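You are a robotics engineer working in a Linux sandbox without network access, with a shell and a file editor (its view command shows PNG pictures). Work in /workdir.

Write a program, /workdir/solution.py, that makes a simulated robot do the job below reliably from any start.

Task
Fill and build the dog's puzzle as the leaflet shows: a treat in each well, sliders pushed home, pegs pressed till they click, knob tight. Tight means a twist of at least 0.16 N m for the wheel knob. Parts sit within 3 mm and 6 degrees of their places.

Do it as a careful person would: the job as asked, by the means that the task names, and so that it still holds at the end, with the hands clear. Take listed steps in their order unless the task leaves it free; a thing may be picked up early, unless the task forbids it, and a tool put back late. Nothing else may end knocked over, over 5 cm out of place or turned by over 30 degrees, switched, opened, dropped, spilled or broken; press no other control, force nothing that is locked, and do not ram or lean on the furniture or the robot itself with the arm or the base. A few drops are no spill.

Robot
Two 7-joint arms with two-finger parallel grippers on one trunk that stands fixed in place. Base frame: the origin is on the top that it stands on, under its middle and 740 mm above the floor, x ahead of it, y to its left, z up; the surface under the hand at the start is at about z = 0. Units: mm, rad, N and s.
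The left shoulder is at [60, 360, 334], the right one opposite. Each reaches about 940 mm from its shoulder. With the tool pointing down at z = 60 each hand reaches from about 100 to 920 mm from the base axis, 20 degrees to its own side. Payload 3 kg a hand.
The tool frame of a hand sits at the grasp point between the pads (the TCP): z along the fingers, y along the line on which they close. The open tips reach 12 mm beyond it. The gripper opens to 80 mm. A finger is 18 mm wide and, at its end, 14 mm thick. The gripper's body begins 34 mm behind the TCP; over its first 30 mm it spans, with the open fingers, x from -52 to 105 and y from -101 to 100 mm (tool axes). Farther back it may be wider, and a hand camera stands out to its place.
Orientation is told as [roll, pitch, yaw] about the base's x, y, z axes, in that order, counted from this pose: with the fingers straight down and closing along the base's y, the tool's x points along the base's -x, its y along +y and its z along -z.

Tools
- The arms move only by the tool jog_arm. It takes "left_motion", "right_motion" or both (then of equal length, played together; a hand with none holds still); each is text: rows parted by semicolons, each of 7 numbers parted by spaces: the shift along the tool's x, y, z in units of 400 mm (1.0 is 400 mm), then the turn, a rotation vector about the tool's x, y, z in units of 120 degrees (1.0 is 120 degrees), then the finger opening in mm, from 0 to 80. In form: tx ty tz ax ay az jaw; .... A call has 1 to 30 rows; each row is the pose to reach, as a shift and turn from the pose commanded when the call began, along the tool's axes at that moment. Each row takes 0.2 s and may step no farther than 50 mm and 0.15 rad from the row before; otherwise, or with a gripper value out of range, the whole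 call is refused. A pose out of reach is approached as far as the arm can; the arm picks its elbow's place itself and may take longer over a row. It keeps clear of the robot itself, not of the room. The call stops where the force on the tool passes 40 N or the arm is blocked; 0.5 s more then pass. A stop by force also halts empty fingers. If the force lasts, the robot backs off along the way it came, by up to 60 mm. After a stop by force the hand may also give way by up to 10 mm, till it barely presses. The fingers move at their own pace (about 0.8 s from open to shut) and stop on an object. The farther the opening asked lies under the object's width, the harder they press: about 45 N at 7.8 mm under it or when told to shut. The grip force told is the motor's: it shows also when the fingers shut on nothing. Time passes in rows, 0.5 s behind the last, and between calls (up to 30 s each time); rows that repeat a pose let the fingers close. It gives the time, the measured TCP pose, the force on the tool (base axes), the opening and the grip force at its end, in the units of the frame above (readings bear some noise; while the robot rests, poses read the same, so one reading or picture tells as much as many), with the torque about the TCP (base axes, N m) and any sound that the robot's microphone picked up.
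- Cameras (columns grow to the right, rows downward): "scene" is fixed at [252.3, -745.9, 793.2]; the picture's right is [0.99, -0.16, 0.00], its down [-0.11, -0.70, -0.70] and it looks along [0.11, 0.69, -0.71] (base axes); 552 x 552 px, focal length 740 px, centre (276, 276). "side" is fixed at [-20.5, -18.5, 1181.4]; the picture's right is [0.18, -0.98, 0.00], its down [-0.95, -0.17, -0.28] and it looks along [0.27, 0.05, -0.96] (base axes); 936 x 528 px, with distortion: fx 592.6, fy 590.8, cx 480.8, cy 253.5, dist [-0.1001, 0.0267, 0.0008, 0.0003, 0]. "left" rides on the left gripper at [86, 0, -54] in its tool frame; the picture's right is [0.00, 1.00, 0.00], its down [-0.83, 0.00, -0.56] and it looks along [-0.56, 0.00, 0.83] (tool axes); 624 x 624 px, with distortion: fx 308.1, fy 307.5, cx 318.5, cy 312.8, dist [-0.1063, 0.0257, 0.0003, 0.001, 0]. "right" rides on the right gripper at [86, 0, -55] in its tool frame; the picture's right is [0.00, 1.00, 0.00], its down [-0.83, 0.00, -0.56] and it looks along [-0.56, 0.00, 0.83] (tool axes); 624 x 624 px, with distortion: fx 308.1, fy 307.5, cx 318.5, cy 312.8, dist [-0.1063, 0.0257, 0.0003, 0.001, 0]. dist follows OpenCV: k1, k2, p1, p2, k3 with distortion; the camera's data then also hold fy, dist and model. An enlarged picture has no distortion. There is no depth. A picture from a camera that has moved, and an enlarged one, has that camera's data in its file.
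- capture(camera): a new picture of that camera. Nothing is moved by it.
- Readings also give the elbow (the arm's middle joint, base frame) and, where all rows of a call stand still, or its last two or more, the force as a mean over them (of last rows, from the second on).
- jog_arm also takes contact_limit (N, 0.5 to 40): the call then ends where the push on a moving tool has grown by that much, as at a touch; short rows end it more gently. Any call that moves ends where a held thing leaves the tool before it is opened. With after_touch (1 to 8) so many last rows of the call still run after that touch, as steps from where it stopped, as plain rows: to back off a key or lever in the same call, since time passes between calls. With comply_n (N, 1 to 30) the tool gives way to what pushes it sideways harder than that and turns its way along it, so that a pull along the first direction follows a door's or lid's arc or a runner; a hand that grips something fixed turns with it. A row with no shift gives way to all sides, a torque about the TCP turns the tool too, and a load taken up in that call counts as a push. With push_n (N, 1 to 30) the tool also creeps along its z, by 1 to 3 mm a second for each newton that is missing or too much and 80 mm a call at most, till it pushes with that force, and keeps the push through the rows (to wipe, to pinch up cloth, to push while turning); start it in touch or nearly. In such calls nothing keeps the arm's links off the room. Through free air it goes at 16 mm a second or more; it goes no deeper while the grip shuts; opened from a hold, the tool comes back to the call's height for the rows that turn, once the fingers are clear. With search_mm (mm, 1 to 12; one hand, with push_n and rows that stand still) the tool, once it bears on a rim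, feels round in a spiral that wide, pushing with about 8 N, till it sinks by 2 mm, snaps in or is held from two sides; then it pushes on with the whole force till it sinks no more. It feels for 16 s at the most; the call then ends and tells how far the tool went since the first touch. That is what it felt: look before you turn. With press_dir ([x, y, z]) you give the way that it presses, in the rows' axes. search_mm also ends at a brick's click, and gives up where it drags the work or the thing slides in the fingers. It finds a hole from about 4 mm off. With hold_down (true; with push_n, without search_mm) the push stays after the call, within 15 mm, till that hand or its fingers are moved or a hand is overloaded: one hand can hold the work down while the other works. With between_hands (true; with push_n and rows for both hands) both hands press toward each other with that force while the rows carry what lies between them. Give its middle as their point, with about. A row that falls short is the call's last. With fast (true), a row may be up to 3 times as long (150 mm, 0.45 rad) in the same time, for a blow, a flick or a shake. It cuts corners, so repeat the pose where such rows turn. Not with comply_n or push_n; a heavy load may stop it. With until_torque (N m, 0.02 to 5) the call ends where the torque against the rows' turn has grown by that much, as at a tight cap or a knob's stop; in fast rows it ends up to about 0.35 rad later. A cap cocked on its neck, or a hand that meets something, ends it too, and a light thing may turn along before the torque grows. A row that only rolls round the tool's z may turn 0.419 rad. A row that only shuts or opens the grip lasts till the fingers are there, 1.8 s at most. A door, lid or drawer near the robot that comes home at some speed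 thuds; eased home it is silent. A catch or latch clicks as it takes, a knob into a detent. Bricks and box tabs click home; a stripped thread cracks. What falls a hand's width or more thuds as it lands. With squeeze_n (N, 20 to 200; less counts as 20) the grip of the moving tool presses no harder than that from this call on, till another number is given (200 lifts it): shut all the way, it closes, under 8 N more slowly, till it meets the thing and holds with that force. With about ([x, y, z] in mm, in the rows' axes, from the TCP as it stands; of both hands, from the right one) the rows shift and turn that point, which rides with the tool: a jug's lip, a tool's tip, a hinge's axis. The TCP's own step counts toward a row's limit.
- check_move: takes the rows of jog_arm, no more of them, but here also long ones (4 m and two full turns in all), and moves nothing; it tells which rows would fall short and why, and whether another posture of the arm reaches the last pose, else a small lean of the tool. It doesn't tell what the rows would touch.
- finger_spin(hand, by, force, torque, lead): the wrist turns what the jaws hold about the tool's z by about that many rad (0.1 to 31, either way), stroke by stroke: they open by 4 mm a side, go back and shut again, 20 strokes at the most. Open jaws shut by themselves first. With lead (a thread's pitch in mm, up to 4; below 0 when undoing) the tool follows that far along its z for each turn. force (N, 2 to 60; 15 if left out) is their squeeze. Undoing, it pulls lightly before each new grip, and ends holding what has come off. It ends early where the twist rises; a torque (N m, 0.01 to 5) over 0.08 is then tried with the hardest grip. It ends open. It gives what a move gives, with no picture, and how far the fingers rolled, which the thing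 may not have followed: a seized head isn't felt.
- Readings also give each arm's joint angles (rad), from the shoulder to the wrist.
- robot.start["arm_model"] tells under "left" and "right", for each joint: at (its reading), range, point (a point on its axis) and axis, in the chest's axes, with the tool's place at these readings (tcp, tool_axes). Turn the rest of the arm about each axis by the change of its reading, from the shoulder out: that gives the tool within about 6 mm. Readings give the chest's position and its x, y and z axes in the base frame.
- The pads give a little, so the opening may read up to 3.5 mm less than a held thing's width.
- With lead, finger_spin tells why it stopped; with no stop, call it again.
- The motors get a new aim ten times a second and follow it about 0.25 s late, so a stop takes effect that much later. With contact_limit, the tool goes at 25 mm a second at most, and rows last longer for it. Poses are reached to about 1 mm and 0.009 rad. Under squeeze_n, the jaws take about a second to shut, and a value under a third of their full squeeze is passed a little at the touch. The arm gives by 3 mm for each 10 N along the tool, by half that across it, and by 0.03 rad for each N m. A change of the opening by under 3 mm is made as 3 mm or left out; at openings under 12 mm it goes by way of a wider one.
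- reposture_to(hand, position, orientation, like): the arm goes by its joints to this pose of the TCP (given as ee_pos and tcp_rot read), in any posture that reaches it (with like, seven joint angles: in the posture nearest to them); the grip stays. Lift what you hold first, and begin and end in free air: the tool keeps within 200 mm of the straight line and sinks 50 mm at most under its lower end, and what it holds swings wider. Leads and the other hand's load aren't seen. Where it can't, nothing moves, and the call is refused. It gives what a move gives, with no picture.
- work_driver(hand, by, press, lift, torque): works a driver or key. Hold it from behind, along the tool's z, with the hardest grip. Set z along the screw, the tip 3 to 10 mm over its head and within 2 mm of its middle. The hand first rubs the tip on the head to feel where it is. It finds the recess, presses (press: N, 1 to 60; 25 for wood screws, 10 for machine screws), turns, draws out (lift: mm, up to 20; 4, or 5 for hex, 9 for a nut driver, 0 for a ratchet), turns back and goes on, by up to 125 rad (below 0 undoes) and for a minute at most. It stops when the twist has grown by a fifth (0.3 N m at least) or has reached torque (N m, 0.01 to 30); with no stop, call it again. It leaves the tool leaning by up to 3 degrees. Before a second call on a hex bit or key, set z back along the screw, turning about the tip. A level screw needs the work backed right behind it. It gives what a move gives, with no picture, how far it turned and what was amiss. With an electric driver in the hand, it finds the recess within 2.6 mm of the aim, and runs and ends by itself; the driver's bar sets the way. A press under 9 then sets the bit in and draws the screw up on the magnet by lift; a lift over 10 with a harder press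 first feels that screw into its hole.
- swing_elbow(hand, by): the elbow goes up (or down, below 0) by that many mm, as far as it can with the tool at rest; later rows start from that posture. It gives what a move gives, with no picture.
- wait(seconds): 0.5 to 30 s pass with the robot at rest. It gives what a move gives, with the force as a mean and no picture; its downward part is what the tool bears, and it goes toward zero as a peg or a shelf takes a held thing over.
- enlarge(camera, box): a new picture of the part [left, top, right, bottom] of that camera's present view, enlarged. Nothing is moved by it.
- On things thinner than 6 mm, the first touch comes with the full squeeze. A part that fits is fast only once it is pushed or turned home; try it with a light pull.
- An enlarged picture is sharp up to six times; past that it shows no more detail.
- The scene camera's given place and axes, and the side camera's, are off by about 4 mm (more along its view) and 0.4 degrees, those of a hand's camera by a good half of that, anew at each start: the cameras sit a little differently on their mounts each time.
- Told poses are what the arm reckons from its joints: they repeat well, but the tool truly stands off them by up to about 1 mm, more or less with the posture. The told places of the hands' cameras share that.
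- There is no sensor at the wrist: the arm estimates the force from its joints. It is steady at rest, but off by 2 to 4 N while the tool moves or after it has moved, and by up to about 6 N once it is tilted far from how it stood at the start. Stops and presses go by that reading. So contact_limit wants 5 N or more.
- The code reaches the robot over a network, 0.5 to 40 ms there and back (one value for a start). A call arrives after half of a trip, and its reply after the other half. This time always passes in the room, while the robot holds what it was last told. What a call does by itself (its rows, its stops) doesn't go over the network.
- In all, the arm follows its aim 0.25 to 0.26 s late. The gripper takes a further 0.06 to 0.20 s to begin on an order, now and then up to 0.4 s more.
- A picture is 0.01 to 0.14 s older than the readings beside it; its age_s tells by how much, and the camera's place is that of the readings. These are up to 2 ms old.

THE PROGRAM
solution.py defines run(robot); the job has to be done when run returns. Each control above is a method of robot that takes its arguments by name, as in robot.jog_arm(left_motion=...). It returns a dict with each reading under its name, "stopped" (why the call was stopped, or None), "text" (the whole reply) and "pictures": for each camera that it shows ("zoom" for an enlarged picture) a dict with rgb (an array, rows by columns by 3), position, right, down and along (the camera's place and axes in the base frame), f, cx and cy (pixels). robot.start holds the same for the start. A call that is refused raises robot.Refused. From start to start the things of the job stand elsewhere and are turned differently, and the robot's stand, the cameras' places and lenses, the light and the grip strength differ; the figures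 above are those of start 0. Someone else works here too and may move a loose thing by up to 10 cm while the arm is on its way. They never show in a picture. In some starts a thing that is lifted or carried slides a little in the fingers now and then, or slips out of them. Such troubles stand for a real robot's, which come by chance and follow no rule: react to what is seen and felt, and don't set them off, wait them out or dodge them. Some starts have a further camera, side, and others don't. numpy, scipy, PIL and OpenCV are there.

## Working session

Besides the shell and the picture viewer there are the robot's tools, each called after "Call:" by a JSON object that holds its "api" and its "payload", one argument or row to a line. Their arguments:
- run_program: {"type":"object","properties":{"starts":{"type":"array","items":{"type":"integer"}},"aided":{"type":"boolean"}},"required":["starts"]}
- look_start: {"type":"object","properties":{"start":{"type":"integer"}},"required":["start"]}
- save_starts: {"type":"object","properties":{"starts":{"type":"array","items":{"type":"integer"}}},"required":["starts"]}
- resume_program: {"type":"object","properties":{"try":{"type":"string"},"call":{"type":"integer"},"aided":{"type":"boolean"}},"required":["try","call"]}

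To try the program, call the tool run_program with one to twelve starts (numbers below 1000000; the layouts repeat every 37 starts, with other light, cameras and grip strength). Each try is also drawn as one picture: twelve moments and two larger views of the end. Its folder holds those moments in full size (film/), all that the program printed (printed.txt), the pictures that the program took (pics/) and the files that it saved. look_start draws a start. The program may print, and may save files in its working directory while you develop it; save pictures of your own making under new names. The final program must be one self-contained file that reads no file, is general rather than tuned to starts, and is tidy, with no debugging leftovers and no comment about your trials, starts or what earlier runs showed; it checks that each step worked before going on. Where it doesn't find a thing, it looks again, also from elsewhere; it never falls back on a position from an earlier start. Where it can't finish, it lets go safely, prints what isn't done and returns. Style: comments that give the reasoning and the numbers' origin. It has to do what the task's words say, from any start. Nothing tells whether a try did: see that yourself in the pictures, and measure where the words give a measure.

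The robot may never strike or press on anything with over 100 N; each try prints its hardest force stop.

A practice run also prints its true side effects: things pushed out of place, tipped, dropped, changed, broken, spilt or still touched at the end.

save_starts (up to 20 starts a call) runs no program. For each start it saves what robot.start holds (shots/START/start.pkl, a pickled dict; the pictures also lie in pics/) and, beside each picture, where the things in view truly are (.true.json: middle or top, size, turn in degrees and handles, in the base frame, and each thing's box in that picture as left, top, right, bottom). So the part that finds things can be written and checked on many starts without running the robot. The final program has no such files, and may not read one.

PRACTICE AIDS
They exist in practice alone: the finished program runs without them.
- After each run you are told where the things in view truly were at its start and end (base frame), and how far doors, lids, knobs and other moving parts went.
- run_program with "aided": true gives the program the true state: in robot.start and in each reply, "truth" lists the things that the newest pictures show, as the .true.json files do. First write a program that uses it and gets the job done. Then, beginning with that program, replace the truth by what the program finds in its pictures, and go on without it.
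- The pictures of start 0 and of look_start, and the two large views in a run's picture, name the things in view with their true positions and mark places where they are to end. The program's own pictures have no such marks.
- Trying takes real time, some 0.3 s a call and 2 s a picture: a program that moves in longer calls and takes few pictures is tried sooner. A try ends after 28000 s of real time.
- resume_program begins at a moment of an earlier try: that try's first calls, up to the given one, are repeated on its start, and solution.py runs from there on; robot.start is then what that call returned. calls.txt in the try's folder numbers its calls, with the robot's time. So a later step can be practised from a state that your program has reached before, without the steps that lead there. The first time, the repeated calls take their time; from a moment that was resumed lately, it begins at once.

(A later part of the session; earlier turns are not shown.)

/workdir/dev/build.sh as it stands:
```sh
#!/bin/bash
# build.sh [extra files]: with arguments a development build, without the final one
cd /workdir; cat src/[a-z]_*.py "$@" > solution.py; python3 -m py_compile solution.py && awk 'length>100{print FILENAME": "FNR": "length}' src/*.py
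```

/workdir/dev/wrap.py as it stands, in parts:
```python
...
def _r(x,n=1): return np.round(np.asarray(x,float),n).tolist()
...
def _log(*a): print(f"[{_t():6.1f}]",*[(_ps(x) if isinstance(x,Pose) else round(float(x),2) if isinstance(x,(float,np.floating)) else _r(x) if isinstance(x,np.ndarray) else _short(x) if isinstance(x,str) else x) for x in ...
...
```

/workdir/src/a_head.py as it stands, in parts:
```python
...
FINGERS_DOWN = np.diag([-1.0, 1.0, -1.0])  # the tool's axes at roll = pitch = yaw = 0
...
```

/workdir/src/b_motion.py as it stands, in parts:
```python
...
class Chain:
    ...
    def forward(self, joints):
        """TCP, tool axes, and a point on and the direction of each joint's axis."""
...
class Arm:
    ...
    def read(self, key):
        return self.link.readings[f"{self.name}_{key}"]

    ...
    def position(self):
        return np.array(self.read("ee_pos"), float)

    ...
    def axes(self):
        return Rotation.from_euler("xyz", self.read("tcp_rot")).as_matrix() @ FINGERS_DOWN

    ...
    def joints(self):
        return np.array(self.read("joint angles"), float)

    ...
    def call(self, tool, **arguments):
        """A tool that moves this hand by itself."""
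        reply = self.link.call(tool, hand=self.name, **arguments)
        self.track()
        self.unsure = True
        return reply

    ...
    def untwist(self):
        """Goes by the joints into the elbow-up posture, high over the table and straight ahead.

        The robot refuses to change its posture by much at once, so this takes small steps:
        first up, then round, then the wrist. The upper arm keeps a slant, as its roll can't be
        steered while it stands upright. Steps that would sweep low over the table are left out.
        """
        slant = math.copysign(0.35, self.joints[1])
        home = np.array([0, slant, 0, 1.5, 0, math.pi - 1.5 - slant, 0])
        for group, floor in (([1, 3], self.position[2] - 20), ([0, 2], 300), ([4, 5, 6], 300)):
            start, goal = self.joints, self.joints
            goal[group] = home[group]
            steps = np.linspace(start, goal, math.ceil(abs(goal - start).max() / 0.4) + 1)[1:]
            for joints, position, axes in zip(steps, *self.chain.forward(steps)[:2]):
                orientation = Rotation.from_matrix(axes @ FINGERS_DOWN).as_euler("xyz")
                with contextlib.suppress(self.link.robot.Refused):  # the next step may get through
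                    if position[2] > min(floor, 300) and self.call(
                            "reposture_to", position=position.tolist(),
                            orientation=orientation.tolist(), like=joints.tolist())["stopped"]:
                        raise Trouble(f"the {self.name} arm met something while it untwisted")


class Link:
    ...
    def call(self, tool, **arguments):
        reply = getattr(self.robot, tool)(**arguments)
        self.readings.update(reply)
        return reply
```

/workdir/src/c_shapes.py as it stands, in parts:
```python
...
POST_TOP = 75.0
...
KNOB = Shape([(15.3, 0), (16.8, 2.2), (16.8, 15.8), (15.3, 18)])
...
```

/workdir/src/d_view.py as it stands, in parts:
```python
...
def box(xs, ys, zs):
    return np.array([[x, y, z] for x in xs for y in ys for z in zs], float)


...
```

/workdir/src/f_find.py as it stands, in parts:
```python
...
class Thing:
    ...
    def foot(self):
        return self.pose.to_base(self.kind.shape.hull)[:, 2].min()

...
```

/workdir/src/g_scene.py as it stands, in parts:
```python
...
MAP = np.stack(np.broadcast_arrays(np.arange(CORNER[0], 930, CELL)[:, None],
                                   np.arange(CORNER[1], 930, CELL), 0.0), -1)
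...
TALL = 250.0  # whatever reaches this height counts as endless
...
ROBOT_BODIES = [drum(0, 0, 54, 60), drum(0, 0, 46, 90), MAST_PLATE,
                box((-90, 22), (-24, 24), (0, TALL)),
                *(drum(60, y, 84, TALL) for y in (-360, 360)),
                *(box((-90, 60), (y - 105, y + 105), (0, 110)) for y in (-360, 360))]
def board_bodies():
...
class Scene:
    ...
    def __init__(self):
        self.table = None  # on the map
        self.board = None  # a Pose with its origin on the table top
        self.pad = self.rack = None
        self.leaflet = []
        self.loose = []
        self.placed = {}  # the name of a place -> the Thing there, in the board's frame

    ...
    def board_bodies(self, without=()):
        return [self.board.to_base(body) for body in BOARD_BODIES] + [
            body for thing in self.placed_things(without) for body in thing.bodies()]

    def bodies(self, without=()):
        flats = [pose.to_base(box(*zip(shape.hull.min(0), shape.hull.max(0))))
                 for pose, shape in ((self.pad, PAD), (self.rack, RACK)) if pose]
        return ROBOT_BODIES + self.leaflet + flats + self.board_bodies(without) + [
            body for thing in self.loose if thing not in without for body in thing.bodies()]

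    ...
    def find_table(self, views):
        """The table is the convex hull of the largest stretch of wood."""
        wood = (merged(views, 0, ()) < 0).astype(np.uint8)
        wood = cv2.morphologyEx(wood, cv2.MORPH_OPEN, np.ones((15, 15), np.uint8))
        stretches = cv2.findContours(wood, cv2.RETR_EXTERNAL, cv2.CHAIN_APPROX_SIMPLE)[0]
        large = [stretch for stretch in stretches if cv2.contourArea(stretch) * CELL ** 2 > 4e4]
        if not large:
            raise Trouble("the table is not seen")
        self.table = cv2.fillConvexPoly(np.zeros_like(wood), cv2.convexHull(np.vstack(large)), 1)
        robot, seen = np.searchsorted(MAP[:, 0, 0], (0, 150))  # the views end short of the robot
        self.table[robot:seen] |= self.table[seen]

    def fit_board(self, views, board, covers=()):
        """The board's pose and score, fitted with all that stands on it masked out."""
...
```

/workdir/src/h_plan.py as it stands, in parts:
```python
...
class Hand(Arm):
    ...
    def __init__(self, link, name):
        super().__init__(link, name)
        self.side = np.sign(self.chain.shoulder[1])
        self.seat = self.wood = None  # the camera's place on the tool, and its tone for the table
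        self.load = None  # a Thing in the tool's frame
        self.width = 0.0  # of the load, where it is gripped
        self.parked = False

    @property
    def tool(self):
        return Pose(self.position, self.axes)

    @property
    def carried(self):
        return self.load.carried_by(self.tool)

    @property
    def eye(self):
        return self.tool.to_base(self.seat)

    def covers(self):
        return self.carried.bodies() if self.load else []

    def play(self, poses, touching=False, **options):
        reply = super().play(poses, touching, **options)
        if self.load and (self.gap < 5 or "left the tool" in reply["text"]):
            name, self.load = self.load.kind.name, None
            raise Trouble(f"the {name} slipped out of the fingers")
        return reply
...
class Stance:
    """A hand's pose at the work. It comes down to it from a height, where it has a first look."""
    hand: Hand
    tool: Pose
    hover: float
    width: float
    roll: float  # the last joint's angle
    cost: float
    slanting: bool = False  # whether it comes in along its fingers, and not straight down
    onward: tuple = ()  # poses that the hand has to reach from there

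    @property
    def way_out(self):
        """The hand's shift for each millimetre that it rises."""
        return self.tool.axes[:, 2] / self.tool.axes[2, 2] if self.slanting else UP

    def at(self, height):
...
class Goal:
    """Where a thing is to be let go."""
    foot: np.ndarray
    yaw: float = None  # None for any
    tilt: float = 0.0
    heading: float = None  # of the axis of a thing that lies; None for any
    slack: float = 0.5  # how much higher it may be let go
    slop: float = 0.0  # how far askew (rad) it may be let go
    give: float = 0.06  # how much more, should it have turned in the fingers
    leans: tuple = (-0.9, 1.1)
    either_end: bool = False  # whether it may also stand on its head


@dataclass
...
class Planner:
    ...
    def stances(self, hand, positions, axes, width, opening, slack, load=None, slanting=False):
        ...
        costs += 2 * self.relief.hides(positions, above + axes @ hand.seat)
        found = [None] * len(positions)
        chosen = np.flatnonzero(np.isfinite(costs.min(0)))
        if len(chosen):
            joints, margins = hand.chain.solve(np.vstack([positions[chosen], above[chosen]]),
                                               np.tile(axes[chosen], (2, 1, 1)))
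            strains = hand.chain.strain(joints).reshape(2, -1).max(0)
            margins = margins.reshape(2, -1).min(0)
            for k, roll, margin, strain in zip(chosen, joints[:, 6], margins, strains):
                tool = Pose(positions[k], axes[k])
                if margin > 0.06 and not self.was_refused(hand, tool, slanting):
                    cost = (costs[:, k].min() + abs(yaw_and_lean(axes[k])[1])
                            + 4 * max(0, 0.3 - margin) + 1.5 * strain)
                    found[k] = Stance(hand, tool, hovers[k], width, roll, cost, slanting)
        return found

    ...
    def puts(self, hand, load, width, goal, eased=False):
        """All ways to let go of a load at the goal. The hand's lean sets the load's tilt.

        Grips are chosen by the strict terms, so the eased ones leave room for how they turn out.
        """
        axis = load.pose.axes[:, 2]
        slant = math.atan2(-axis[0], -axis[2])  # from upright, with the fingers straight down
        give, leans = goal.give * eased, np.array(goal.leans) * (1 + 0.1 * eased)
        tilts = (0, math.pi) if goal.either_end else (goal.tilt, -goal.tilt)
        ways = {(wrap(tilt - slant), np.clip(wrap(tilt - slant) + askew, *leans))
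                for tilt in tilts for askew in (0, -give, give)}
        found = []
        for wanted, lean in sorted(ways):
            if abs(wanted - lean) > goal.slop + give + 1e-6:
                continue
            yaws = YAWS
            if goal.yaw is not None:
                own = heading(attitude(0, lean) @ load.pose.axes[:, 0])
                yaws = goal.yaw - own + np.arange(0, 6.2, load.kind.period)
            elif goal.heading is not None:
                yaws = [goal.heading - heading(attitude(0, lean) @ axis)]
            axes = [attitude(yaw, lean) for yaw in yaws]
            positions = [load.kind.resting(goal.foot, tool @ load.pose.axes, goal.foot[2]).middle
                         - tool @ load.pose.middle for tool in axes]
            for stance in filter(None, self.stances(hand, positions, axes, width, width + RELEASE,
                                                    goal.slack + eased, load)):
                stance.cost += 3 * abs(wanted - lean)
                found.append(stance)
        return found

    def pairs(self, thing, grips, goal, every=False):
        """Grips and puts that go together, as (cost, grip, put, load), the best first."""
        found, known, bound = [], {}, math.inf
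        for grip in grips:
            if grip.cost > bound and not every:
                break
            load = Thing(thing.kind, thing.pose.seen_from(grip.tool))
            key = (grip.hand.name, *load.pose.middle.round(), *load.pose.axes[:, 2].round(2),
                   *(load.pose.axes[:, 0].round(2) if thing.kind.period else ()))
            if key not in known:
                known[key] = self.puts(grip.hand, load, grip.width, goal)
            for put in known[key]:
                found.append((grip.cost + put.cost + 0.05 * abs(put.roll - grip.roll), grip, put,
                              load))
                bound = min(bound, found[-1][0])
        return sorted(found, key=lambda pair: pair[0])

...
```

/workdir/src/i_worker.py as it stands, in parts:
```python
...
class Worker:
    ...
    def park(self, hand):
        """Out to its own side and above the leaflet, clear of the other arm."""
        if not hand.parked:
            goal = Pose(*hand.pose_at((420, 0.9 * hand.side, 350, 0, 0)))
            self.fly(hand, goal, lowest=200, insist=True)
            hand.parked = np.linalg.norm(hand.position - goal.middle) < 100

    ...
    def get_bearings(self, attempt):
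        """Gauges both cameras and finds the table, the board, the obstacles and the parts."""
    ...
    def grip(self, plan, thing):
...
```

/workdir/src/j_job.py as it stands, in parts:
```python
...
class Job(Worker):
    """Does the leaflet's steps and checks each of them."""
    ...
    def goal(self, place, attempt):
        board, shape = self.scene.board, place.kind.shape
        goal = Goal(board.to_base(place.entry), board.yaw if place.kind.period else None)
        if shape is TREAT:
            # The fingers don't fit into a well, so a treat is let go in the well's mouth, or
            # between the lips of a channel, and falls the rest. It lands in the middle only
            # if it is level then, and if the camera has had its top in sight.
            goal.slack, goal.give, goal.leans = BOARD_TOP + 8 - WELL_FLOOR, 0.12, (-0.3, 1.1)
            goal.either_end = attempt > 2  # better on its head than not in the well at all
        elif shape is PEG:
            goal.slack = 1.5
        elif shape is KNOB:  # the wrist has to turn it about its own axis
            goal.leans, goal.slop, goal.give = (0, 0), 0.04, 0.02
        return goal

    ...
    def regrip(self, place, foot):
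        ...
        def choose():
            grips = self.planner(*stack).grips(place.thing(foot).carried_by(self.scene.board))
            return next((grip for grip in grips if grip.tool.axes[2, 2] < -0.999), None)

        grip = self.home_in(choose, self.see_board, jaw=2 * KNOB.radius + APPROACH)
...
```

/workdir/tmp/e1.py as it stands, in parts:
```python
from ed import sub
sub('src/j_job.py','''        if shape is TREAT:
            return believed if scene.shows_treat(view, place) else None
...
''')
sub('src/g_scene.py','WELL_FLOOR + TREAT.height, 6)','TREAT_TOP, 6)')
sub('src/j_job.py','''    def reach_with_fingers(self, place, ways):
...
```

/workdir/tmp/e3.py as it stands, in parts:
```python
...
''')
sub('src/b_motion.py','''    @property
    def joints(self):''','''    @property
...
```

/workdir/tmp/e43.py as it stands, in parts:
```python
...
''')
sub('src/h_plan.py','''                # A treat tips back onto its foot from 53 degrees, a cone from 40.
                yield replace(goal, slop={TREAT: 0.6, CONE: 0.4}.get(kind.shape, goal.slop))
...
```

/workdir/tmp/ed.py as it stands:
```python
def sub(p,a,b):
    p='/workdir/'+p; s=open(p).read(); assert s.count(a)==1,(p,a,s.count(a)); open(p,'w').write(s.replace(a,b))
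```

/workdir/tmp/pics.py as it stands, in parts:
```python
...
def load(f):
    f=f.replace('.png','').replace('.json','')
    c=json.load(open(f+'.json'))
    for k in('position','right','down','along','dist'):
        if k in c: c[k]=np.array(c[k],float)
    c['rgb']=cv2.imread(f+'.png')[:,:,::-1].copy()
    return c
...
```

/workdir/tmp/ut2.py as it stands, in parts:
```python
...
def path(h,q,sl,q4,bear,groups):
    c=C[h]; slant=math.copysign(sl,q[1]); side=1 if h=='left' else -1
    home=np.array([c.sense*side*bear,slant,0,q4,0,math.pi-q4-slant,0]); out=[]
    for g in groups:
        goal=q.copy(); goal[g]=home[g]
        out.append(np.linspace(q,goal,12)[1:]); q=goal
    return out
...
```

```bash
cd /workdir/tmp; cp -r ../src ../src_bak_0345; python3 - <<'E'
from ed import sub
sub('src/b_motion.py','''        The robot refuses to change its posture by much at once, so this takes small steps:
        first up, then round, then the wrist. The upper arm keeps a slant, as its roll can't be
        steered while it stands upright. Steps that would sweep low over the table are left out.
        """
        slant = math.copysign(0.35, self.joints[1])
        home = np.array([0, slant, 0, 1.5, 0, math.pi - 1.5 - slant, 0])
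        for group, floor in (([1, 3], self.position[2] - 20), ([0, 2], 300), ([4, 5, 6], 300)):
''','''        The robot refuses to change its posture by much at once, so this takes small steps:
        first up, then round, then the last joint. The upper arm keeps a slant, as its roll can't
        be steered while it stands upright. With the elbow at 1.8 rad the hand stays above the
        leaflet and within x = 800, short of the table's far edge. Lower steps are left out.
        """
        slant = math.copysign(0.25, self.joints[1])
        home = np.array([0, slant, 0, 1.8, 0, math.pi - 1.8 - slant, 0])
        for group, floor in (([1, 3, 4, 5], self.position[2] - 20), ([0, 2], 290), ([6], 290)):
''')
sub('src/b_motion.py','position[2] > min(floor, 300)','position[2] > min(floor, 290)')
sub('src/g_scene.py','''        self.table = None  # on the map
''','''        self.table = None  # on the map
        self.wall = None  # a body: a wall may stand right behind the table's far edge
''')
sub('src/g_scene.py','''        return ROBOT_BODIES + self.leaflet + flats + self.board_bodies(without) + [
''','''        return ROBOT_BODIES + [self.wall] + self.leaflet + flats + self.board_bodies(without) + [
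''')
sub('src/g_scene.py','''        self.table[robot:seen] |= self.table[seen]
''','''        self.table[robot:seen] |= self.table[seen]
        self.wall = box((MAP[self.table > 0, 0].max(), 1000), (-1000, 1000), (0, TALL))
''')
sub('src/h_plan.py','''    roll: float  # the last joint's angle
    cost: float
''','''    joints: np.ndarray
    cost: float
''')
sub('src/h_plan.py','''    @property
    def effort(self):
        """A small charge for the time to get there, which also keeps a plan from wavering."""
        turned = abs(self.roll - self.hand.joints[6])
''','''    @property
    def cramp(self):
        """A charge for work on the post with the elbow near its limit of 3.04 rad.

        There the arm keeps shifting its posture, and the tool strays and drags the board along.
        """
        return np.interp(self.joints[3], (2.6, 2.85), (0, 4))

    @property
    def effort(self):
        """A small charge for the time to get there, which also keeps a plan from wavering."""
        turned = abs(self.joints[6] - self.hand.joints[6])
''')
sub('src/h_plan.py','''            for k, roll, margin, strain in zip(chosen, joints[:, 6], margins, strains):
''','''            for k, posture, margin, strain in zip(chosen, joints, margins, strains):
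''')
sub('src/h_plan.py','hovers[k], width, roll, cost, slanting)','hovers[k], width, posture, cost, slanting)')
sub('src/h_plan.py','''                stance.cost += 3 * abs(wanted - lean)
''','''                stance.cost += 3 * abs(wanted - lean) + stance.cramp * (load.kind.shape is KNOB
                                                                        and goal.foot[2] > POST_TOP - 10)
''')
sub('src/h_plan.py','''                found.append((grip.cost + put.cost + 0.05 * abs(put.roll - grip.roll), grip, put,
                              load))
''','''                roll = abs(put.joints[6] - grip.joints[6])
                found.append((grip.cost + put.cost + 0.05 * roll, grip, put, load))
''')
E
cd ..; grep -n "\.roll\b" src/*.py dev/wrap.py; cat src/c_shapes.py | sed -n 60,143p
```

```text
src/c_shapes.py:54:        around = np.roll(self.rings, -1, 1) - self.rings
src/c_shapes.py:61:        middles = (self.rings + np.roll(self.rings, -1, 1)) / 2
src/c_shapes.py:70:                              np.roll(face, 1, 0), False))
        stack = np.concatenate([-lids, faces, lids])
        middles = (self.rings + np.roll(self.rings, -1, 1)) / 2
        # Each edge point: place, tangent, the normals of the faces that meet there, and
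        # whether it shows from any side (a crease or a mark) or only as part of the outline.
        edges = [(middles[k, ::2], around[k, ::2], stack[k, ::2], stack[k + 1, ::2], True)
                 for k in range(len(outlines))]
        for k, face in enumerate(faces):
            count = int((self.levels[k + 1] - self.levels[k]) / 1.5)
            for share in (np.arange(count) + 0.5) / max(count, 1):
                edges.append((self.rings[k] + share * upward[k], upward[k], face,
                              np.roll(face, 1, 0), False))
        for points, tangents in [*marks, *([window] if window else [])]:
            top = np.tile(UP, (len(points), 1))
            edges.append((points - origin, tangents, top, top, True))
        self.points, self.tangents, self.left, self.right = (
            np.concatenate([edge[k] for edge in edges]) for k in range(4))
        self.tangents /= np.linalg.norm(self.tangents, axis=1, keepdims=True)
        self.sharp = np.concatenate([np.full(len(edge[0]), edge[4]) for edge in edges])

    def contains(self, points):
        """Whether the points lie at least 0.4 mm deep in the solid."""
        z = points[..., 2]
        row = np.interp(z + 0.4, self.levels + 1e-6 * np.arange(len(self.levels)),
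                        np.arange(len(self.levels)))
        column = np.arctan2(points[..., 1], points[..., 0]) % (2 * math.pi) / ANGLES[1]
        radius = ndimage.map_coordinates(self.radii, [row, column], order=1, mode="nearest")
        return (self.levels[0] + 0.4 < z) & (z < self.levels[-1] - 0.4) & (
            np.hypot(points[..., 0], points[..., 1]) < radius - 0.4)

    def edges(self, eye):
        """The edge points that an eye (own frame) sees, and their tangents."""
        sight = eye - self.points
        left, right = (np.einsum("ij,ij->i", face, sight) > 0 for face in (self.left, self.right))
        chosen = np.flatnonzero((left != right) | (self.sharp & left))
        sight = sight[chosen] / np.linalg.norm(sight[chosen], axis=1, keepdims=True)
        steps = np.linspace(1.5, 1.3 * self.height, 10)[:, None, None]
        chosen = chosen[~self.contains(self.points[chosen] + steps * sight).any(0)]
        return self.points[chosen], self.tangents[chosen]


BOARD_TOP = 31.0
WELL_FLOOR = 8.5
POST = (0.0, 40.0)
POST_TOP = 75.0
CONE_WELLS = {"red": (-54.0, -64.0), "yellow": (0.0, -64.0), "blue": (54.0, -64.0)}
WHEEL_WELLS = [(0.0, 71.0), (-26.8, 24.5), (26.8, 24.5)]
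CHANNELS = (-118.0, 118.0)  # x of the sliders' channels, which run along the board's y
SLIDER_HOME, PEG_HOLE = 62.0, -8.0  # y in a channel
WELLS = WHEEL_WELLS + [(x, SLIDER_HOME) for x in CHANNELS] + list(CONE_WELLS.values())
WINDOW = 34.0  # from the wheel's middle to its window's, along the wheel's y


def board_marks():
    marks = [circle(x, y, BOARD_TOP - 0.8, 15) for x, y in WELLS]
    for x, y in CONE_WELLS.values():
        marks += [circle(x, y, BOARD_TOP, radius) for radius in (19.3, 23.5)]
    for x in CHANNELS:
        marks.append(circle(x, PEG_HOLE, BOARD_TOP - 0.8, 4.8))
        for side in (-1, 1):
            marks += [segment((x + side * off, -91, 37.5), (x + side * off, 4, 37.5))
                      for off in (20.6, 26)]
            marks += [segment((x + side * off, 5, 40.6), (x + side * off, 88, 40.6))
                      for off in (15.3, 26)]
    return marks


BOARD = Shape([(oblong(155, 105, 14), 0), (oblong(155, 105, 14), BOARD_TOP - 0.6),
               (oblong(154.5, 104.5, 13.5), BOARD_TOP)], board_marks(), centred=False)
TREAT = Shape([(9, 0), (11, 2), (11, 13), (9, 15)], [circle(0, 0, 15, 5)])
TREAT_TOP = WELL_FLOOR + TREAT.height  # in its well
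WHEEL = Shape([(51, 0), (51, 5.4), (15, 5.4), (15, 20.7), (14, 21.9)],
              [circle(0, 0, 21.9, 5.2)], window=circle(0, WINDOW, 5, 12.1))
COLLAR = Shape([(11, 0), (12, 1), (12, 8), (11, 9)], [circle(0, 0, 9, 5.4)])
KNOB = Shape([(15.3, 0), (16.8, 2.2), (16.8, 15.8), (15.3, 18)])
KNOB_DOME = 4.0  # on top of that; it shows no edges
KNOB_PITCH = 1.25
SLIDER = Shape([(octagon(20, 22, 3.4), 0), (octagon(20, 22, 3.4), 5.4), (oblong(7, 13, 3), 5.4),
                (oblong(7, 13, 3), 24.6), (oblong(5.8, 11.8, 1.8), 26.3)])
PEG = Shape([(3.5, 0), (5, 2.2), (5, 12), (9, 12), (9, 29), (7, 32)])
CONE = Shape([(13.5, 0), (13.5, 7), (19, 7), (19, 10.6), (10.9, 25), (10.9, 38), (8, 41)])
PAD = Shape([(oblong(110, 55, 1), 0), (oblong(110, 55, 1), 8.5)])
RACK = Shape([(oblong(60, 14, 1), 0), (oblong(60, 14, 1), 20)])
```

```bash
cd /workdir/tmp; python3 - <<'E'
from ed import sub
sub('src/h_plan.py','''                stance.cost += 3 * abs(wanted - lean) + stance.cramp * (load.kind.shape is KNOB
                                                                        and goal.foot[2] > POST_TOP - 10)
''','''                stance.cost += 3 * abs(wanted - lean) + goal.screwed * stance.cramp
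''')
sub('src/h_plan.py','''    either_end: bool = False  # whether it may also stand on its head
''','''    either_end: bool = False  # whether it may also stand on its head
    screwed: bool = False  # whether the wrist has to turn it there
''')
sub('src/j_job.py','''            goal.leans, goal.slop, goal.give = (0, 0), 0.04, 0.02
''','''            goal.leans, goal.slop, goal.give, goal.screwed = (0, 0), 0.04, 0.02, True
''')
sub('src/j_job.py','''            return next((grip for grip in grips if grip.tool.axes[2, 2] < -0.999), None)
''','''            return min((grip for grip in grips if grip.tool.axes[2, 2] < -0.999),
                       key=lambda grip: grip.cost + grip.cramp, default=None)
''')
E
cd ..; cat > dev/t_twist.py <<'E'
# drive the arms into twisted postures, then untwist
def MAIN(robot):
    job=Job(robot); job.get_bearings(0)
    CASES={'left':[[-1.7,0.3,2.4,2.5,-0.3,0.9,-2.0],[0.0,-0.5,1.1,2.7,0.6,0.8,-2.2],[0.6,1.3,1.2,1.2,-0.7,0.9,1.9],[-2.7,0.8,2.2,2.4,-0.7,1.3,0.6]],
           'right':[[2.0,0.6,-2.2,2.7,1.2,1.1,-2.3],[-1.2,0.6,2.1,2.7,-0.7,1.6,0.0],[0.9,-0.6,-0.7,2.7,0.0,1.2,-2.1]]}
    for hand in job.hands:
        job.park(job.hands[hand is job.hands[0]])
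        for q in CASES[hand.name]:
            hand.untwist()
            q=np.array(q); slant=math.copysign(0.3,q[1])
            # the way there: untwist backwards, high up
            for group in ([6],[1],[0,2],[1,3,4,5]):
                start,goal=hand.joints,hand.joints
                goal[group]=q[group]
                if group==[1]: goal[1]=slant
                steps=np.linspace(start,goal,math.ceil(abs(goal-start).max()/0.3)+1)[1:]
                for j,p,a in zip(steps,*hand.chain.forward(steps)[:2]):
                    if p[2]<270: continue
                    with contextlib.suppress(robot.Refused):
                        hand.call('reposture_to',position=p.tolist(),orientation=Rotation.from_matrix(a@FINGERS_DOWN).as_euler('xyz').tolist(),like=j.tolist())
            _log('TWISTED',hand.name,_r(hand.joints),hand.position)
            try: hand.untwist()
            except Trouble as t: print(t)
            print('from',q.tolist(),'to',_r(hand.joints))
        hand.parked=False
E
dev/build.sh dev/wrap.py dev/t_twist.py
```

```text
(no output)
```

Call:
{"api": "run_program", "payload": {
  "starts": [393],
  "aided": true
}}

```text
start 393: the program ran to its end; ended at 292 s after 263 calls; force stops 0; side effects: none; picture: runs/040_start393/film.png
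truly, at the start (base frame, mm): puzzle board middle [338.0, -80.0, 37.0], turned -90.0 degrees; round dog treat middle [97.0, 253.0, 8.0], turned -160.0 degrees; round dog treat middle [48.0, 228.0, 8.0], turned -2.0 degrees; round dog treat middle [480.0, 32.0, 8.0], turned 154.0 degrees; round dog treat middle [180.0, -1.0, 8.0], turned 58.0 degrees; round dog treat middle [246.0, 420.0, 8.0], turned -5.0 degrees; round dog treat middle [241.0, 314.0, 16.0], turned -14.0 degrees; round dog treat middle [327.0, 273.0, 16.0], turned -139.0 degrees; round dog treat middle [400.0, 213.0, 8.0], turned -144.0 degrees; window wheel middle [485.0, 344.0, 11.0], turned 139.0 degrees; wheel collar middle [181.0, 130.0, 5.0], turned 154.0 degrees; puzzle slider middle [496.0, -129.0, 14.0], turned 2.0 degrees; puzzle slider middle [216.0, -301.0, 14.0], turned 111.0 degrees; red cone middle [491.0, -335.0, 21.0], turned -62.0 degrees; yellow cone middle [146.0, -519.0, 21.0], turned 76.0 degrees; blue cone middle [270.0, -391.0, 21.0], turned -79.0 degrees
truly, at the end (base frame, mm): puzzle board middle [338.0, -80.0, 37.0], turned -90.0 degrees; round dog treat middle [97.0, 253.0, 8.0], turned -160.0 degrees; round dog treat middle [48.0, 228.0, 8.0], turned -2.0 degrees; round dog treat middle [480.0, 32.0, 8.0], turned 154.0 degrees; round dog treat middle [180.0, -1.0, 8.0], turned 58.0 degrees; round dog treat middle [246.0, 420.0, 8.0], turned -5.0 degrees; round dog treat middle [241.0, 314.0, 16.0], turned -14.0 degrees; round dog treat middle [327.0, 273.0, 16.0], turned -139.0 degrees; round dog treat middle [400.0, 213.0, 8.0], turned -144.0 degrees; window wheel middle [485.0, 344.0, 11.0], turned 139.0 degrees; wheel collar middle [181.0, 130.0, 5.0],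 turned 154.0 degrees; puzzle slider middle [496.0, -129.0, 14.0], turned 2.0 degrees; puzzle slider middle [216.0, -301.0, 14.0], turned 111.0 degrees; red cone middle [491.0, -335.0, 21.0], turned -62.0 degrees; yellow cone middle [146.0, -519.0, 21.0], turned 76.0 degrees; blue cone middle [270.0, -391.0, 21.0], turned -79.0 degrees
from [-1.7, 0.3, 2.4, 2.5, -0.3, 0.9, -2.0] to [-0.2, 0.3, 0.3, 1.8, -0.0, 1.1, -0.0]
from [0.0, -0.5, 1.1, 2.7, 0.6, 0.8, -2.2] to [-0.0, -0.3, 0.0, 1.8, 0.0, 1.6, -0.0]
from [0.6, 1.3, 1.2, 1.2, -0.7, 0.9, 1.9] to [0.6, 0.5, 0.7, 1.6, -0.3, 1.3, -0.0]
from [-2.7, 0.8, 2.2, 2.4, -0.7, 1.3, 0.6] to [-0.4, 0.3, 0.3, 1.8, -0.1, 1.1, 0.0]
from [2.0, 0.6, -2.2, 2.7, 1.2, 1.1, -2.3] to [0.0, 0.3, -0.0, 1.8, 0.0, 1.1, -0.0]
from [-1.2, 0.6, 2.1, 2.7, -0.7, 1.6, 0.0] to [-0.0, 0.3, 0.0, 1.8, -0.0, 1.1, 0.0]
from [0.9, -0.6, -0.7, 2.7, 0.0, 1.2, -2.1] to [0.0, -0.3, -0.0, 1.8, 0.0, 1.6, 0.0]
 t 292.0
```

```bash
cd /workdir; grep -n "TWISTED\|untwist" runs/040_start393/log.txt | cut -c1-150; n=$(grep -n "TWISTED" runs/040_start393/log.txt | sed -n 3p | cut -d: -f1); sed -n "$n,+14p" runs/040_start393/log.txt | sed 's/\(\.[0-9][0-9]\)[0-9]\{5,\}/\1/g' | cut -c1-200
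```

```text
30:[  36.1]   untwist left [-0.2, 0.1, -0.2, 1.9, -0.2, 1.6, -0.4]
36:[  45.0]   untwisted [0.0, 0.3, -0.0, 1.8, 0.0, 1.1, -0.0]
55:[  65.3] TWISTED left [-1.5, 0.4, 2.2, 2.3, -0.3, 1.0, -1.9] [451.8, 36.0, 358.5]
56:[  65.3]   untwist left [-1.5, 0.4, 2.2, 2.3, -0.3, 1.0, -1.9]
69:[  80.2]   untwisted [-0.2, 0.3, 0.3, 1.8, -0.0, 1.1, -0.0]
71:[  80.2]   untwist left [-0.2, 0.3, 0.3, 1.8, -0.0, 1.1, -0.0]
74:[  82.3]   untwisted [-0.0, 0.3, 0.0, 1.8, -0.0, 1.1, 0.0]
91:[ 103.2] TWISTED left [0.1, -0.4, 1.0, 2.4, 0.3, 0.9, -2.1] [261.5, -75.1, 298.4]
92:[ 103.2]   untwist left [0.1, -0.4, 1.0, 2.4, 0.3, 0.9, -2.1]
104:[ 118.4]   untwisted [-0.0, -0.3, 0.0, 1.8, 0.0, 1.6, -0.0]
106:[ 118.4]   untwist left [-0.0, -0.3, 0.0, 1.8, 0.0, 1.6, -0.0]
109:[ 119.9]   untwisted [-0.0, -0.2, 0.0, 1.8, 0.0, 1.6, 0.0]
123:[ 136.5] TWISTED left [0.6, 0.5, 0.7, 1.6, -0.2, 1.3, 1.9] [284.7, -248.3, 289.9]
124:[ 136.5]   untwist left [0.6, 0.5, 0.7, 1.6, -0.2, 1.3, 1.9]
130:[ 142.7]   untwisted [0.6, 0.5, 0.7, 1.6, -0.3, 1.3, -0.0]
132:[ 142.7]   untwist left [0.6, 0.5, 0.7, 1.6, -0.3, 1.3, -0.0]
134:[ 143.4]   untwisted [0.6, 0.5, 0.7, 1.6, -0.3, 1.3, 0.0]
153:[ 167.0] TWISTED left [-2.6, 0.8, 2.1, 2.4, -0.7, 1.3, 0.6] [402.4, 616.4, 345.8]
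154:[ 167.0]   untwist left [-2.6, 0.8, 2.1, 2.4, -0.7, 1.3, 0.6]
165:[ 179.9]   untwisted [-0.4, 0.3, 0.3, 1.8, -0.1, 1.1, 0.0]
167:[ 181.9]   untwist right [-0.5, -0.4, -0.4, 2.4, -0.2, 1.1, 0.1]
173:[ 187.9]   untwisted [0.0, -0.3, -0.0, 1.8, -0.0, 1.6, 0.0]
194:[ 212.1] TWISTED right [1.8, 0.4, -2.0, 2.3, 0.7, 1.3, -2.3] [505.0, -356.7, 280.2]
195:[ 212.1]   untwist right [1.8, 0.4, -2.0, 2.3, 0.7, 1.3, -2.3]
209:[ 228.8]   untwisted [0.0, 0.3, -0.0, 1.8, 0.0, 1.1, -0.0]
211:[ 228.8]   untwist right [0.0, 0.3, -0.0, 1.8, 0.0, 1.1, -0.0]
215:[ 231.0]   untwisted [0.0, 0.3, -0.0, 1.8, 0.0, 1.1, 0.0]
228:[ 243.9] TWISTED right [-1.1, 0.5, 2.0, 2.2, -0.4, 1.4, 0.1] [365.8, -41.5, 333.0]
229:[ 243.9]   untwist right [-1.1, 0.5, 2.0, 2.2, -0.4, 1.4, 0.1]
238:[ 253.8]   untwisted [-0.0, 0.3, 0.0, 1.8, -0.0, 1.1, 0.0]
240:[ 253.8]   untwist right [-0.0, 0.3, 0.0, 1.8, -0.0, 1.1, 0.0]
244:[ 256.2]   untwisted [-0.0, 0.3, 0.0, 1.8, -0.0, 1.1, 0.0]
263:[ 277.5] TWISTED right [0.8, -0.6, -0.7, 2.7, 0.0, 1.2, -2.1] [352.3, -250.1, 270.3]
264:[ 277.5]   untwist right [0.8, -0.6, -0.7, 2.7, 0.0, 1.2, -2.1]
277:[ 292.0]   untwisted [0.0, -0.3, -0.0, 1.8, 0.0, 1.6, 0.0]
[ 136.5] TWISTED left [0.6, 0.5, 0.7, 1.6, -0.2, 1.3, 1.9] [284.7, -248.3, 289.9]
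[ 136.5]   untwist left [0.6, 0.5, 0.7, 1.6, -0.2, 1.3, 1.9]
[ 137.7]       call reposture_to left {'position': [285.62, -248.27, 290.55], 'orientation': [0.11, 0.10, 0.13]}  at [285.3, -248.0, 291.0] F [0.7, -0.2, 0.8] q3 0.71
[ 139.0]       call reposture_to left {'position': [285.58, -248.29, 290.55], 'orientation': [0.06, 0.13, -0.24]}  at [285.7, -247.5, 290.9] F [-0.2, 3.0, 0.1] q3 0.68
[ 140.2]       call reposture_to left {'position': [285.54, -248.29, 290.56], 'orientation': [0.01, 0.15, -0.62]}  at [285.4, -248.3, 291.0] F [-0.4, 1.0, 2.2] q3 0.73
[ 141.4]       call reposture_to left {'position': [285.50, -248.28, 290.56], 'orientation': [-0.04, 0.14, -0.99]}  at [285.3, -248.2, 291.1] F [0.5, -1.0, 1.2] q3 0.68
[ 142.7]       call reposture_to left {'position': [285.47, -248.25, 290.57], 'orientation': [-0.09, 0.11, -1.37]}  at [284.5, -248.2, 290.9] F [-1.7, 0.5, -1.3] q3 0.71
[ 142.7]   untwisted [0.6, 0.5, 0.7, 1.6, -0.3, 1.3, -0.0]
from [0.6, 1.3, 1.2, 1.2, -0.7, 0.9, 1.9] to [0.6, 0.5, 0.7, 1.6, -0.3, 1.3, -0.0]
[ 142.7]   untwist left [0.6, 0.5, 0.7, 1.6, -0.3, 1.3, -0.0]
[ 143.4]       call reposture_to left {'position': [285.38, -247.86, 291.14], 'orientation': [-0.09, 0.11, -1.37]}  at [285.0, -248.1, 290.8] F [-0.9, 0.4, -0.5] q3 0.71
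[ 143.4]   untwisted [0.6, 0.5, 0.7, 1.6, -0.3, 1.3, 0.0]
[ 144.6]       call reposture_to left {'position': [285.50, -248.30, 291.26], 'orientation': [-0.05, 0.13, -1.07]}  at [285.1, -248.0, 291.4] F [0.1, 2.0, 0.1] q3 0.69
[ 145.7]       call reposture_to left {'position': [285.53, -248.31, 291.25], 'orientation': [-0.00, 0.14, -0.77]}  at [285.0, -248.0, 291.9] F [1.8, -0.3, -0.2] q3 0.69
[ 147.5]       call reposture_to left {'position': [282.09, -246.00, 407.14], 'orientation': [0.01, -0.06, -0.77]}  at [281.5, -245.8, 407.1] F [2.0, -0.6, -0.2] q3 0.71
```

```bash
cd /workdir; python3 - <<'E'
s=open('/workdir/tmp/ut2.py').read()
import re
s=s.replace("goal=q.copy(); goal[g]=home[g]","goal=q.copy(); goal[g]=home[g]\n        if g is groups[0]: goal[3]=min(max(q[3],MINQ),q4)")
s=re.sub(r"for a in \[.*\]:","for MINQ,a in [(m,(0.25,1.8,0,([1,3,4,5],[0,2,3],[6]))) for m in (0,1.3,1.5)]:",s)
open('/workdir/tmp/ut3.py','w').write(s)
E
python3 tmp/ut3.py; grep -h -A12 "untwist left \[0.6, 1.[45]\|untwist left \[0.7, 1.4" runs/0[23]*/log.txt | grep "untwist" | head
```

```text
(0.25, 1.8, 0, ([1, 3, 4, 5], [0, 2, 3], [6]))
  X [784 791 771 771 646 638 791 636 767 642 636 598 759 795 794 796 799 747 635 638 643 791 795]
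  Z [297 297 297 297 500 474 297 524 297 492 524 484 297 297 297 297 297 297 344 500 507 297 297] Y 827.0
(0.25, 1.8, 0, ([1, 3, 4, 5], [0, 2, 3], [6]))
  X [784 791 771 771 646 638 791 636 767 642 636 598 748 793 792 791 799 747 635 638 643 791 795]
  Z [297 297 297 297 500 474 297 524 297 492 524 484 297 297 297 297 297 297 344 500 507 297 297] Y 827.0
(0.25, 1.8, 0, ([1, 3, 4, 5], [0, 2, 3], [6]))
  X [784 791 771 771 646 638 791 636 767 642 636 598 747 791 791 791 799 747 635 638 643 791 795]
  Z [297 297 297 297 500 474 297 524 297 492 524 484 297 297 297 297 297 297 344 500 507 297 297] Y 827.0
[ 541.7]   untwist left [0.7, 1.4, 1.4, 0.9, -0.8, 1.4, 1.8]
[ 552.3]   untwisted [0.5, 1.4, 0.9, 1.0, 0.0, 1.3, -0.0]
[ 609.4]   untwist left [0.6, 1.4, 1.2, 1.2, -0.7, 0.9, 2.0]
[ 618.8]   untwisted [0.5, 1.4, 1.0, 1.2, 0.0, 1.3, -0.0]
[ 664.4]   untwist left [0.6, 1.5, 1.3, 1.2, -0.9, 1.0, 2.0]
[ 674.9]   untwisted [0.5, 1.5, 1.1, 1.2, 0.0, 1.3, -0.0]
```

```bash
cd /workdir/tmp; python3 - <<'E'
from ed import sub
sub('src/b_motion.py','''        home = np.array([0, slant, 0, 1.8, 0, math.pi - 1.8 - slant, 0])
        for group, floor in (([1, 3, 4, 5], self.position[2] - 20), ([0, 2], 290), ([6], 290)):
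''','''        home = np.array([0, slant, 0, 1.8, 0, math.pi - 1.8 - slant, 0])
        upward = [1, 4, 5] + [3] * bool(self.joints[3] > 1.8)  # folding would meet the mast
        for group, floor in ((upward, self.position[2] - 20), ([0, 2, 3], 290), ([6], 290)):
''')
E
cd ..; python3 - <<'E'
s=open('/workdir/dev/t_twist.py').read()
import re
s=re.sub(r"CASES=\{.*?\]\]\}","CASES={'left':[[0.6,1.1,1.2,1.2,-0.7,0.9,1.9],[0.4,1.0,0.9,1.0,0.1,1.4,0.1],[0.2,0.6,1.0,1.7,-0.6,1.2,-0.5]],'right':[[0.5,0.9,1.0,1.3,-0.7,0.9,1.0]]}",s,flags=re.S)
s=s.replace("for group in ([6],[1],[0,2],[1,3,4,5]):","for group in ([6],[3,4,5],[0,2],[1]):").replace("if group==[1]: goal[1]=slant","pass").replace("p[2]<270","p[2]<240")
open('/workdir/dev/t_twist.py','w').write(s)
E
dev/build.sh dev/wrap.py dev/t_twist.py
```

```text
(no output)
```

Call:
{"api": "run_program", "payload": {
  "starts": [393],
  "aided": true
}}

```text
start 393: the program ran to its end; ended at 156 s after 145 calls; force stops 4, the hardest at 41 N; side effects: none; picture: runs/041_start393/film.png
truly, at the start (base frame, mm): puzzle board middle [338.0, -80.0, 37.0], turned -90.0 degrees; round dog treat middle [97.0, 253.0, 8.0], turned -160.0 degrees; round dog treat middle [48.0, 228.0, 8.0], turned -2.0 degrees; round dog treat middle [480.0, 32.0, 8.0], turned 154.0 degrees; round dog treat middle [180.0, -1.0, 8.0], turned 58.0 degrees; round dog treat middle [246.0, 420.0, 8.0], turned -5.0 degrees; round dog treat middle [241.0, 314.0, 16.0], turned -14.0 degrees; round dog treat middle [327.0, 273.0, 16.0], turned -139.0 degrees; round dog treat middle [400.0, 213.0, 8.0], turned -144.0 degrees; window wheel middle [485.0, 344.0, 11.0], turned 139.0 degrees; wheel collar middle [181.0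, 130.0, 5.0], turned 154.0 degrees; puzzle slider middle [496.0, -129.0, 14.0], turned 2.0 degrees; puzzle slider middle [216.0, -301.0, 14.0], turned 111.0 degrees; red cone middle [491.0, -335.0, 21.0], turned -62.0 degrees; yellow cone middle [146.0, -519.0, 21.0], turned 76.0 degrees; blue cone middle [270.0, -391.0, 21.0], turned -79.0 degrees
truly, at the end (base frame, mm): puzzle board middle [338.0, -80.0, 37.0], turned -90.0 degrees; round dog treat middle [97.0, 253.0, 8.0], turned -160.0 degrees; round dog treat middle [48.0, 228.0, 8.0], turned -2.0 degrees; round dog treat middle [480.0, 32.0, 8.0], turned 154.0 degrees; round dog treat middle [180.0, -1.0, 8.0], turned 58.0 degrees; round dog treat middle [246.0, 420.0, 8.0], turned -5.0 degrees; round dog treat middle [241.0, 314.0, 16.0], turned -14.0 degrees; round dog treat middle [327.0, 273.0, 16.0], turned -139.0 degrees; round dog treat middle [400.0, 213.0, 8.0], turned -144.0 degrees; window wheel middle [485.0, 344.0, 11.0], turned 139.0 degrees; wheel collar middle [181.0, 130.0, 5.0], turned 154.0 degrees; puzzle slider middle [496.0, -129.0, 14.0], turned 2.0 degrees; puzzle slider middle [216.0, -301.0, 14.0], turned 111.0 degrees; red cone middle [491.0, -335.0, 21.0], turned -62.0 degrees; yellow cone middle [146.0, -519.0, 21.0], turned 76.0 degrees; blue cone middle [270.0, -391.0, 21.0], turned -79.0 degrees
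from [0.6, 1.1, 1.2, 1.2, -0.7, 0.9, 1.9] to [-0.1, 0.3, 0.1, 1.8, -0.0, 1.1, 0.0]
from [0.4, 1.0, 0.9, 1.0, 0.1, 1.4, 0.1] to [-0.0, 0.3, 0.0, 1.8, -0.0, 1.1, 0.0]
from [0.2, 0.6, 1.0, 1.7, -0.6, 1.2, -0.5] to [0.0, 0.2, -0.0, 1.8, 0.0, 1.1, -0.0]
from [0.5, 0.9, 1.0, 1.3, -0.7, 0.9, 1.0] to [-0.0, 0.2, 0.0, 1.8, -0.0, 1.1, 0.0]
 t 156.5
```

```bash
cd /workdir; grep -n "TWISTED\|untwisted" runs/041_start393/log.txt | cut -c1-150
```

```text
33:[  39.1]   untwisted [0.0, 0.3, -0.0, 1.8, -0.0, 1.1, -0.0]
48:[  55.9] TWISTED left [0.5, 0.2, 0.9, 1.7, -0.1, 1.1, 1.9] [194.5, -278.0, 419.2]
59:[  69.2]   untwisted [-0.1, 0.3, 0.1, 1.8, -0.0, 1.1, 0.0]
65:[  71.5]   untwisted [-0.0, 0.3, 0.0, 1.8, -0.0, 1.1, -0.0]
76:[  84.5] TWISTED left [0.4, 1.0, 0.8, 1.0, 0.1, 1.4, 0.1] [434.5, -294.8, 305.9]
84:[  94.0]   untwisted [-0.0, 0.3, 0.0, 1.8, -0.0, 1.1, 0.0]
90:[  96.3]   untwisted [-0.0, 0.3, 0.0, 1.8, -0.0, 1.1, -0.0]
101:[ 109.5] TWISTED left [0.2, 0.6, 0.9, 1.7, -0.6, 1.2, -0.5] [403.2, -184.5, 256.1]
110:[ 120.7]   untwisted [0.0, 0.2, -0.0, 1.8, 0.0, 1.1, -0.0]
118:[ 129.7]   untwisted [0.0, -0.3, -0.0, 1.8, -0.0, 1.6, -0.0]
132:[ 146.2] TWISTED right [0.3, 0.6, 0.8, 1.3, -0.7, 0.9, 1.0] [568.5, 250.2, 430.6]
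141:[ 156.5]   untwisted [-0.0, 0.2, 0.0, 1.8, -0.0, 1.1, 0.0]
```

```bash
cd /workdir; grep -n "passed its limit\|TWISTED\|blocked" runs/041_start393/log.txt | sed 's/\(\.[0-9][0-9]\)[0-9]\{5,\}/\1/g; s/(the readings.*measured one//' | cut -c1-260
```

```text
41:[  47.9]       call reposture_to left {'position': [749.07, 388.27, 418.66], 'orientation': [-0.31, -0.15, 1.82]} stopped (left hand): the force on the tool passed its limit at 41 N  at [716.6, 376.9, 361.9] F [-3.8, 1.0, 0.4] q3 -0.11
42:[  48.8]       call reposture_to left {'position': [788.55, 409.29, 550.36], 'orientation': [-0.62, -0.30, 1.82]} stopped (left hand): the force on the tool passed its limit at 40 N  at [717.2, 378.5, 364.0] F [2.1, 0.4, -1.3] q3 -0.11
43:[  49.7]       call reposture_to left {'position': [795.34, 421.75, 692.39], 'orientation': [-0.96, -0.46, 1.91]} stopped (left hand): the force on the tool passed its limit at 41 N  at [717.2, 380.6, 364.0] F [2.0, -1.4, -0.3] q3 -0.12
44:[  50.6]       call reposture_to left {'position': [684.50, 153.52, 363.00], 'orientation': [-0.15, -0.06, 1.47]} stopped (left hand): the force on the tool passed its limit at 40 N  at [717.3, 351.1, 363.1] F [3.4, -0.5, -1.3] q3 -0.09
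48:[  55.9] TWISTED left [0.5, 0.2, 0.9, 1.7, -0.1, 1.1, 1.9] [194.5, -278.0, 419.2]
76:[  84.5] TWISTED left [0.4, 1.0, 0.8, 1.0, 0.1, 1.4, 0.1] [434.5, -294.8, 305.9]
101:[ 109.5] TWISTED left [0.2, 0.6, 0.9, 1.7, -0.6, 1.2, -0.5] [403.2, -184.5, 256.1]
132:[ 146.2] TWISTED right [0.3, 0.6, 0.8, 1.3, -0.7, 0.9, 1.0] [568.5, 250.2, 430.6]
```

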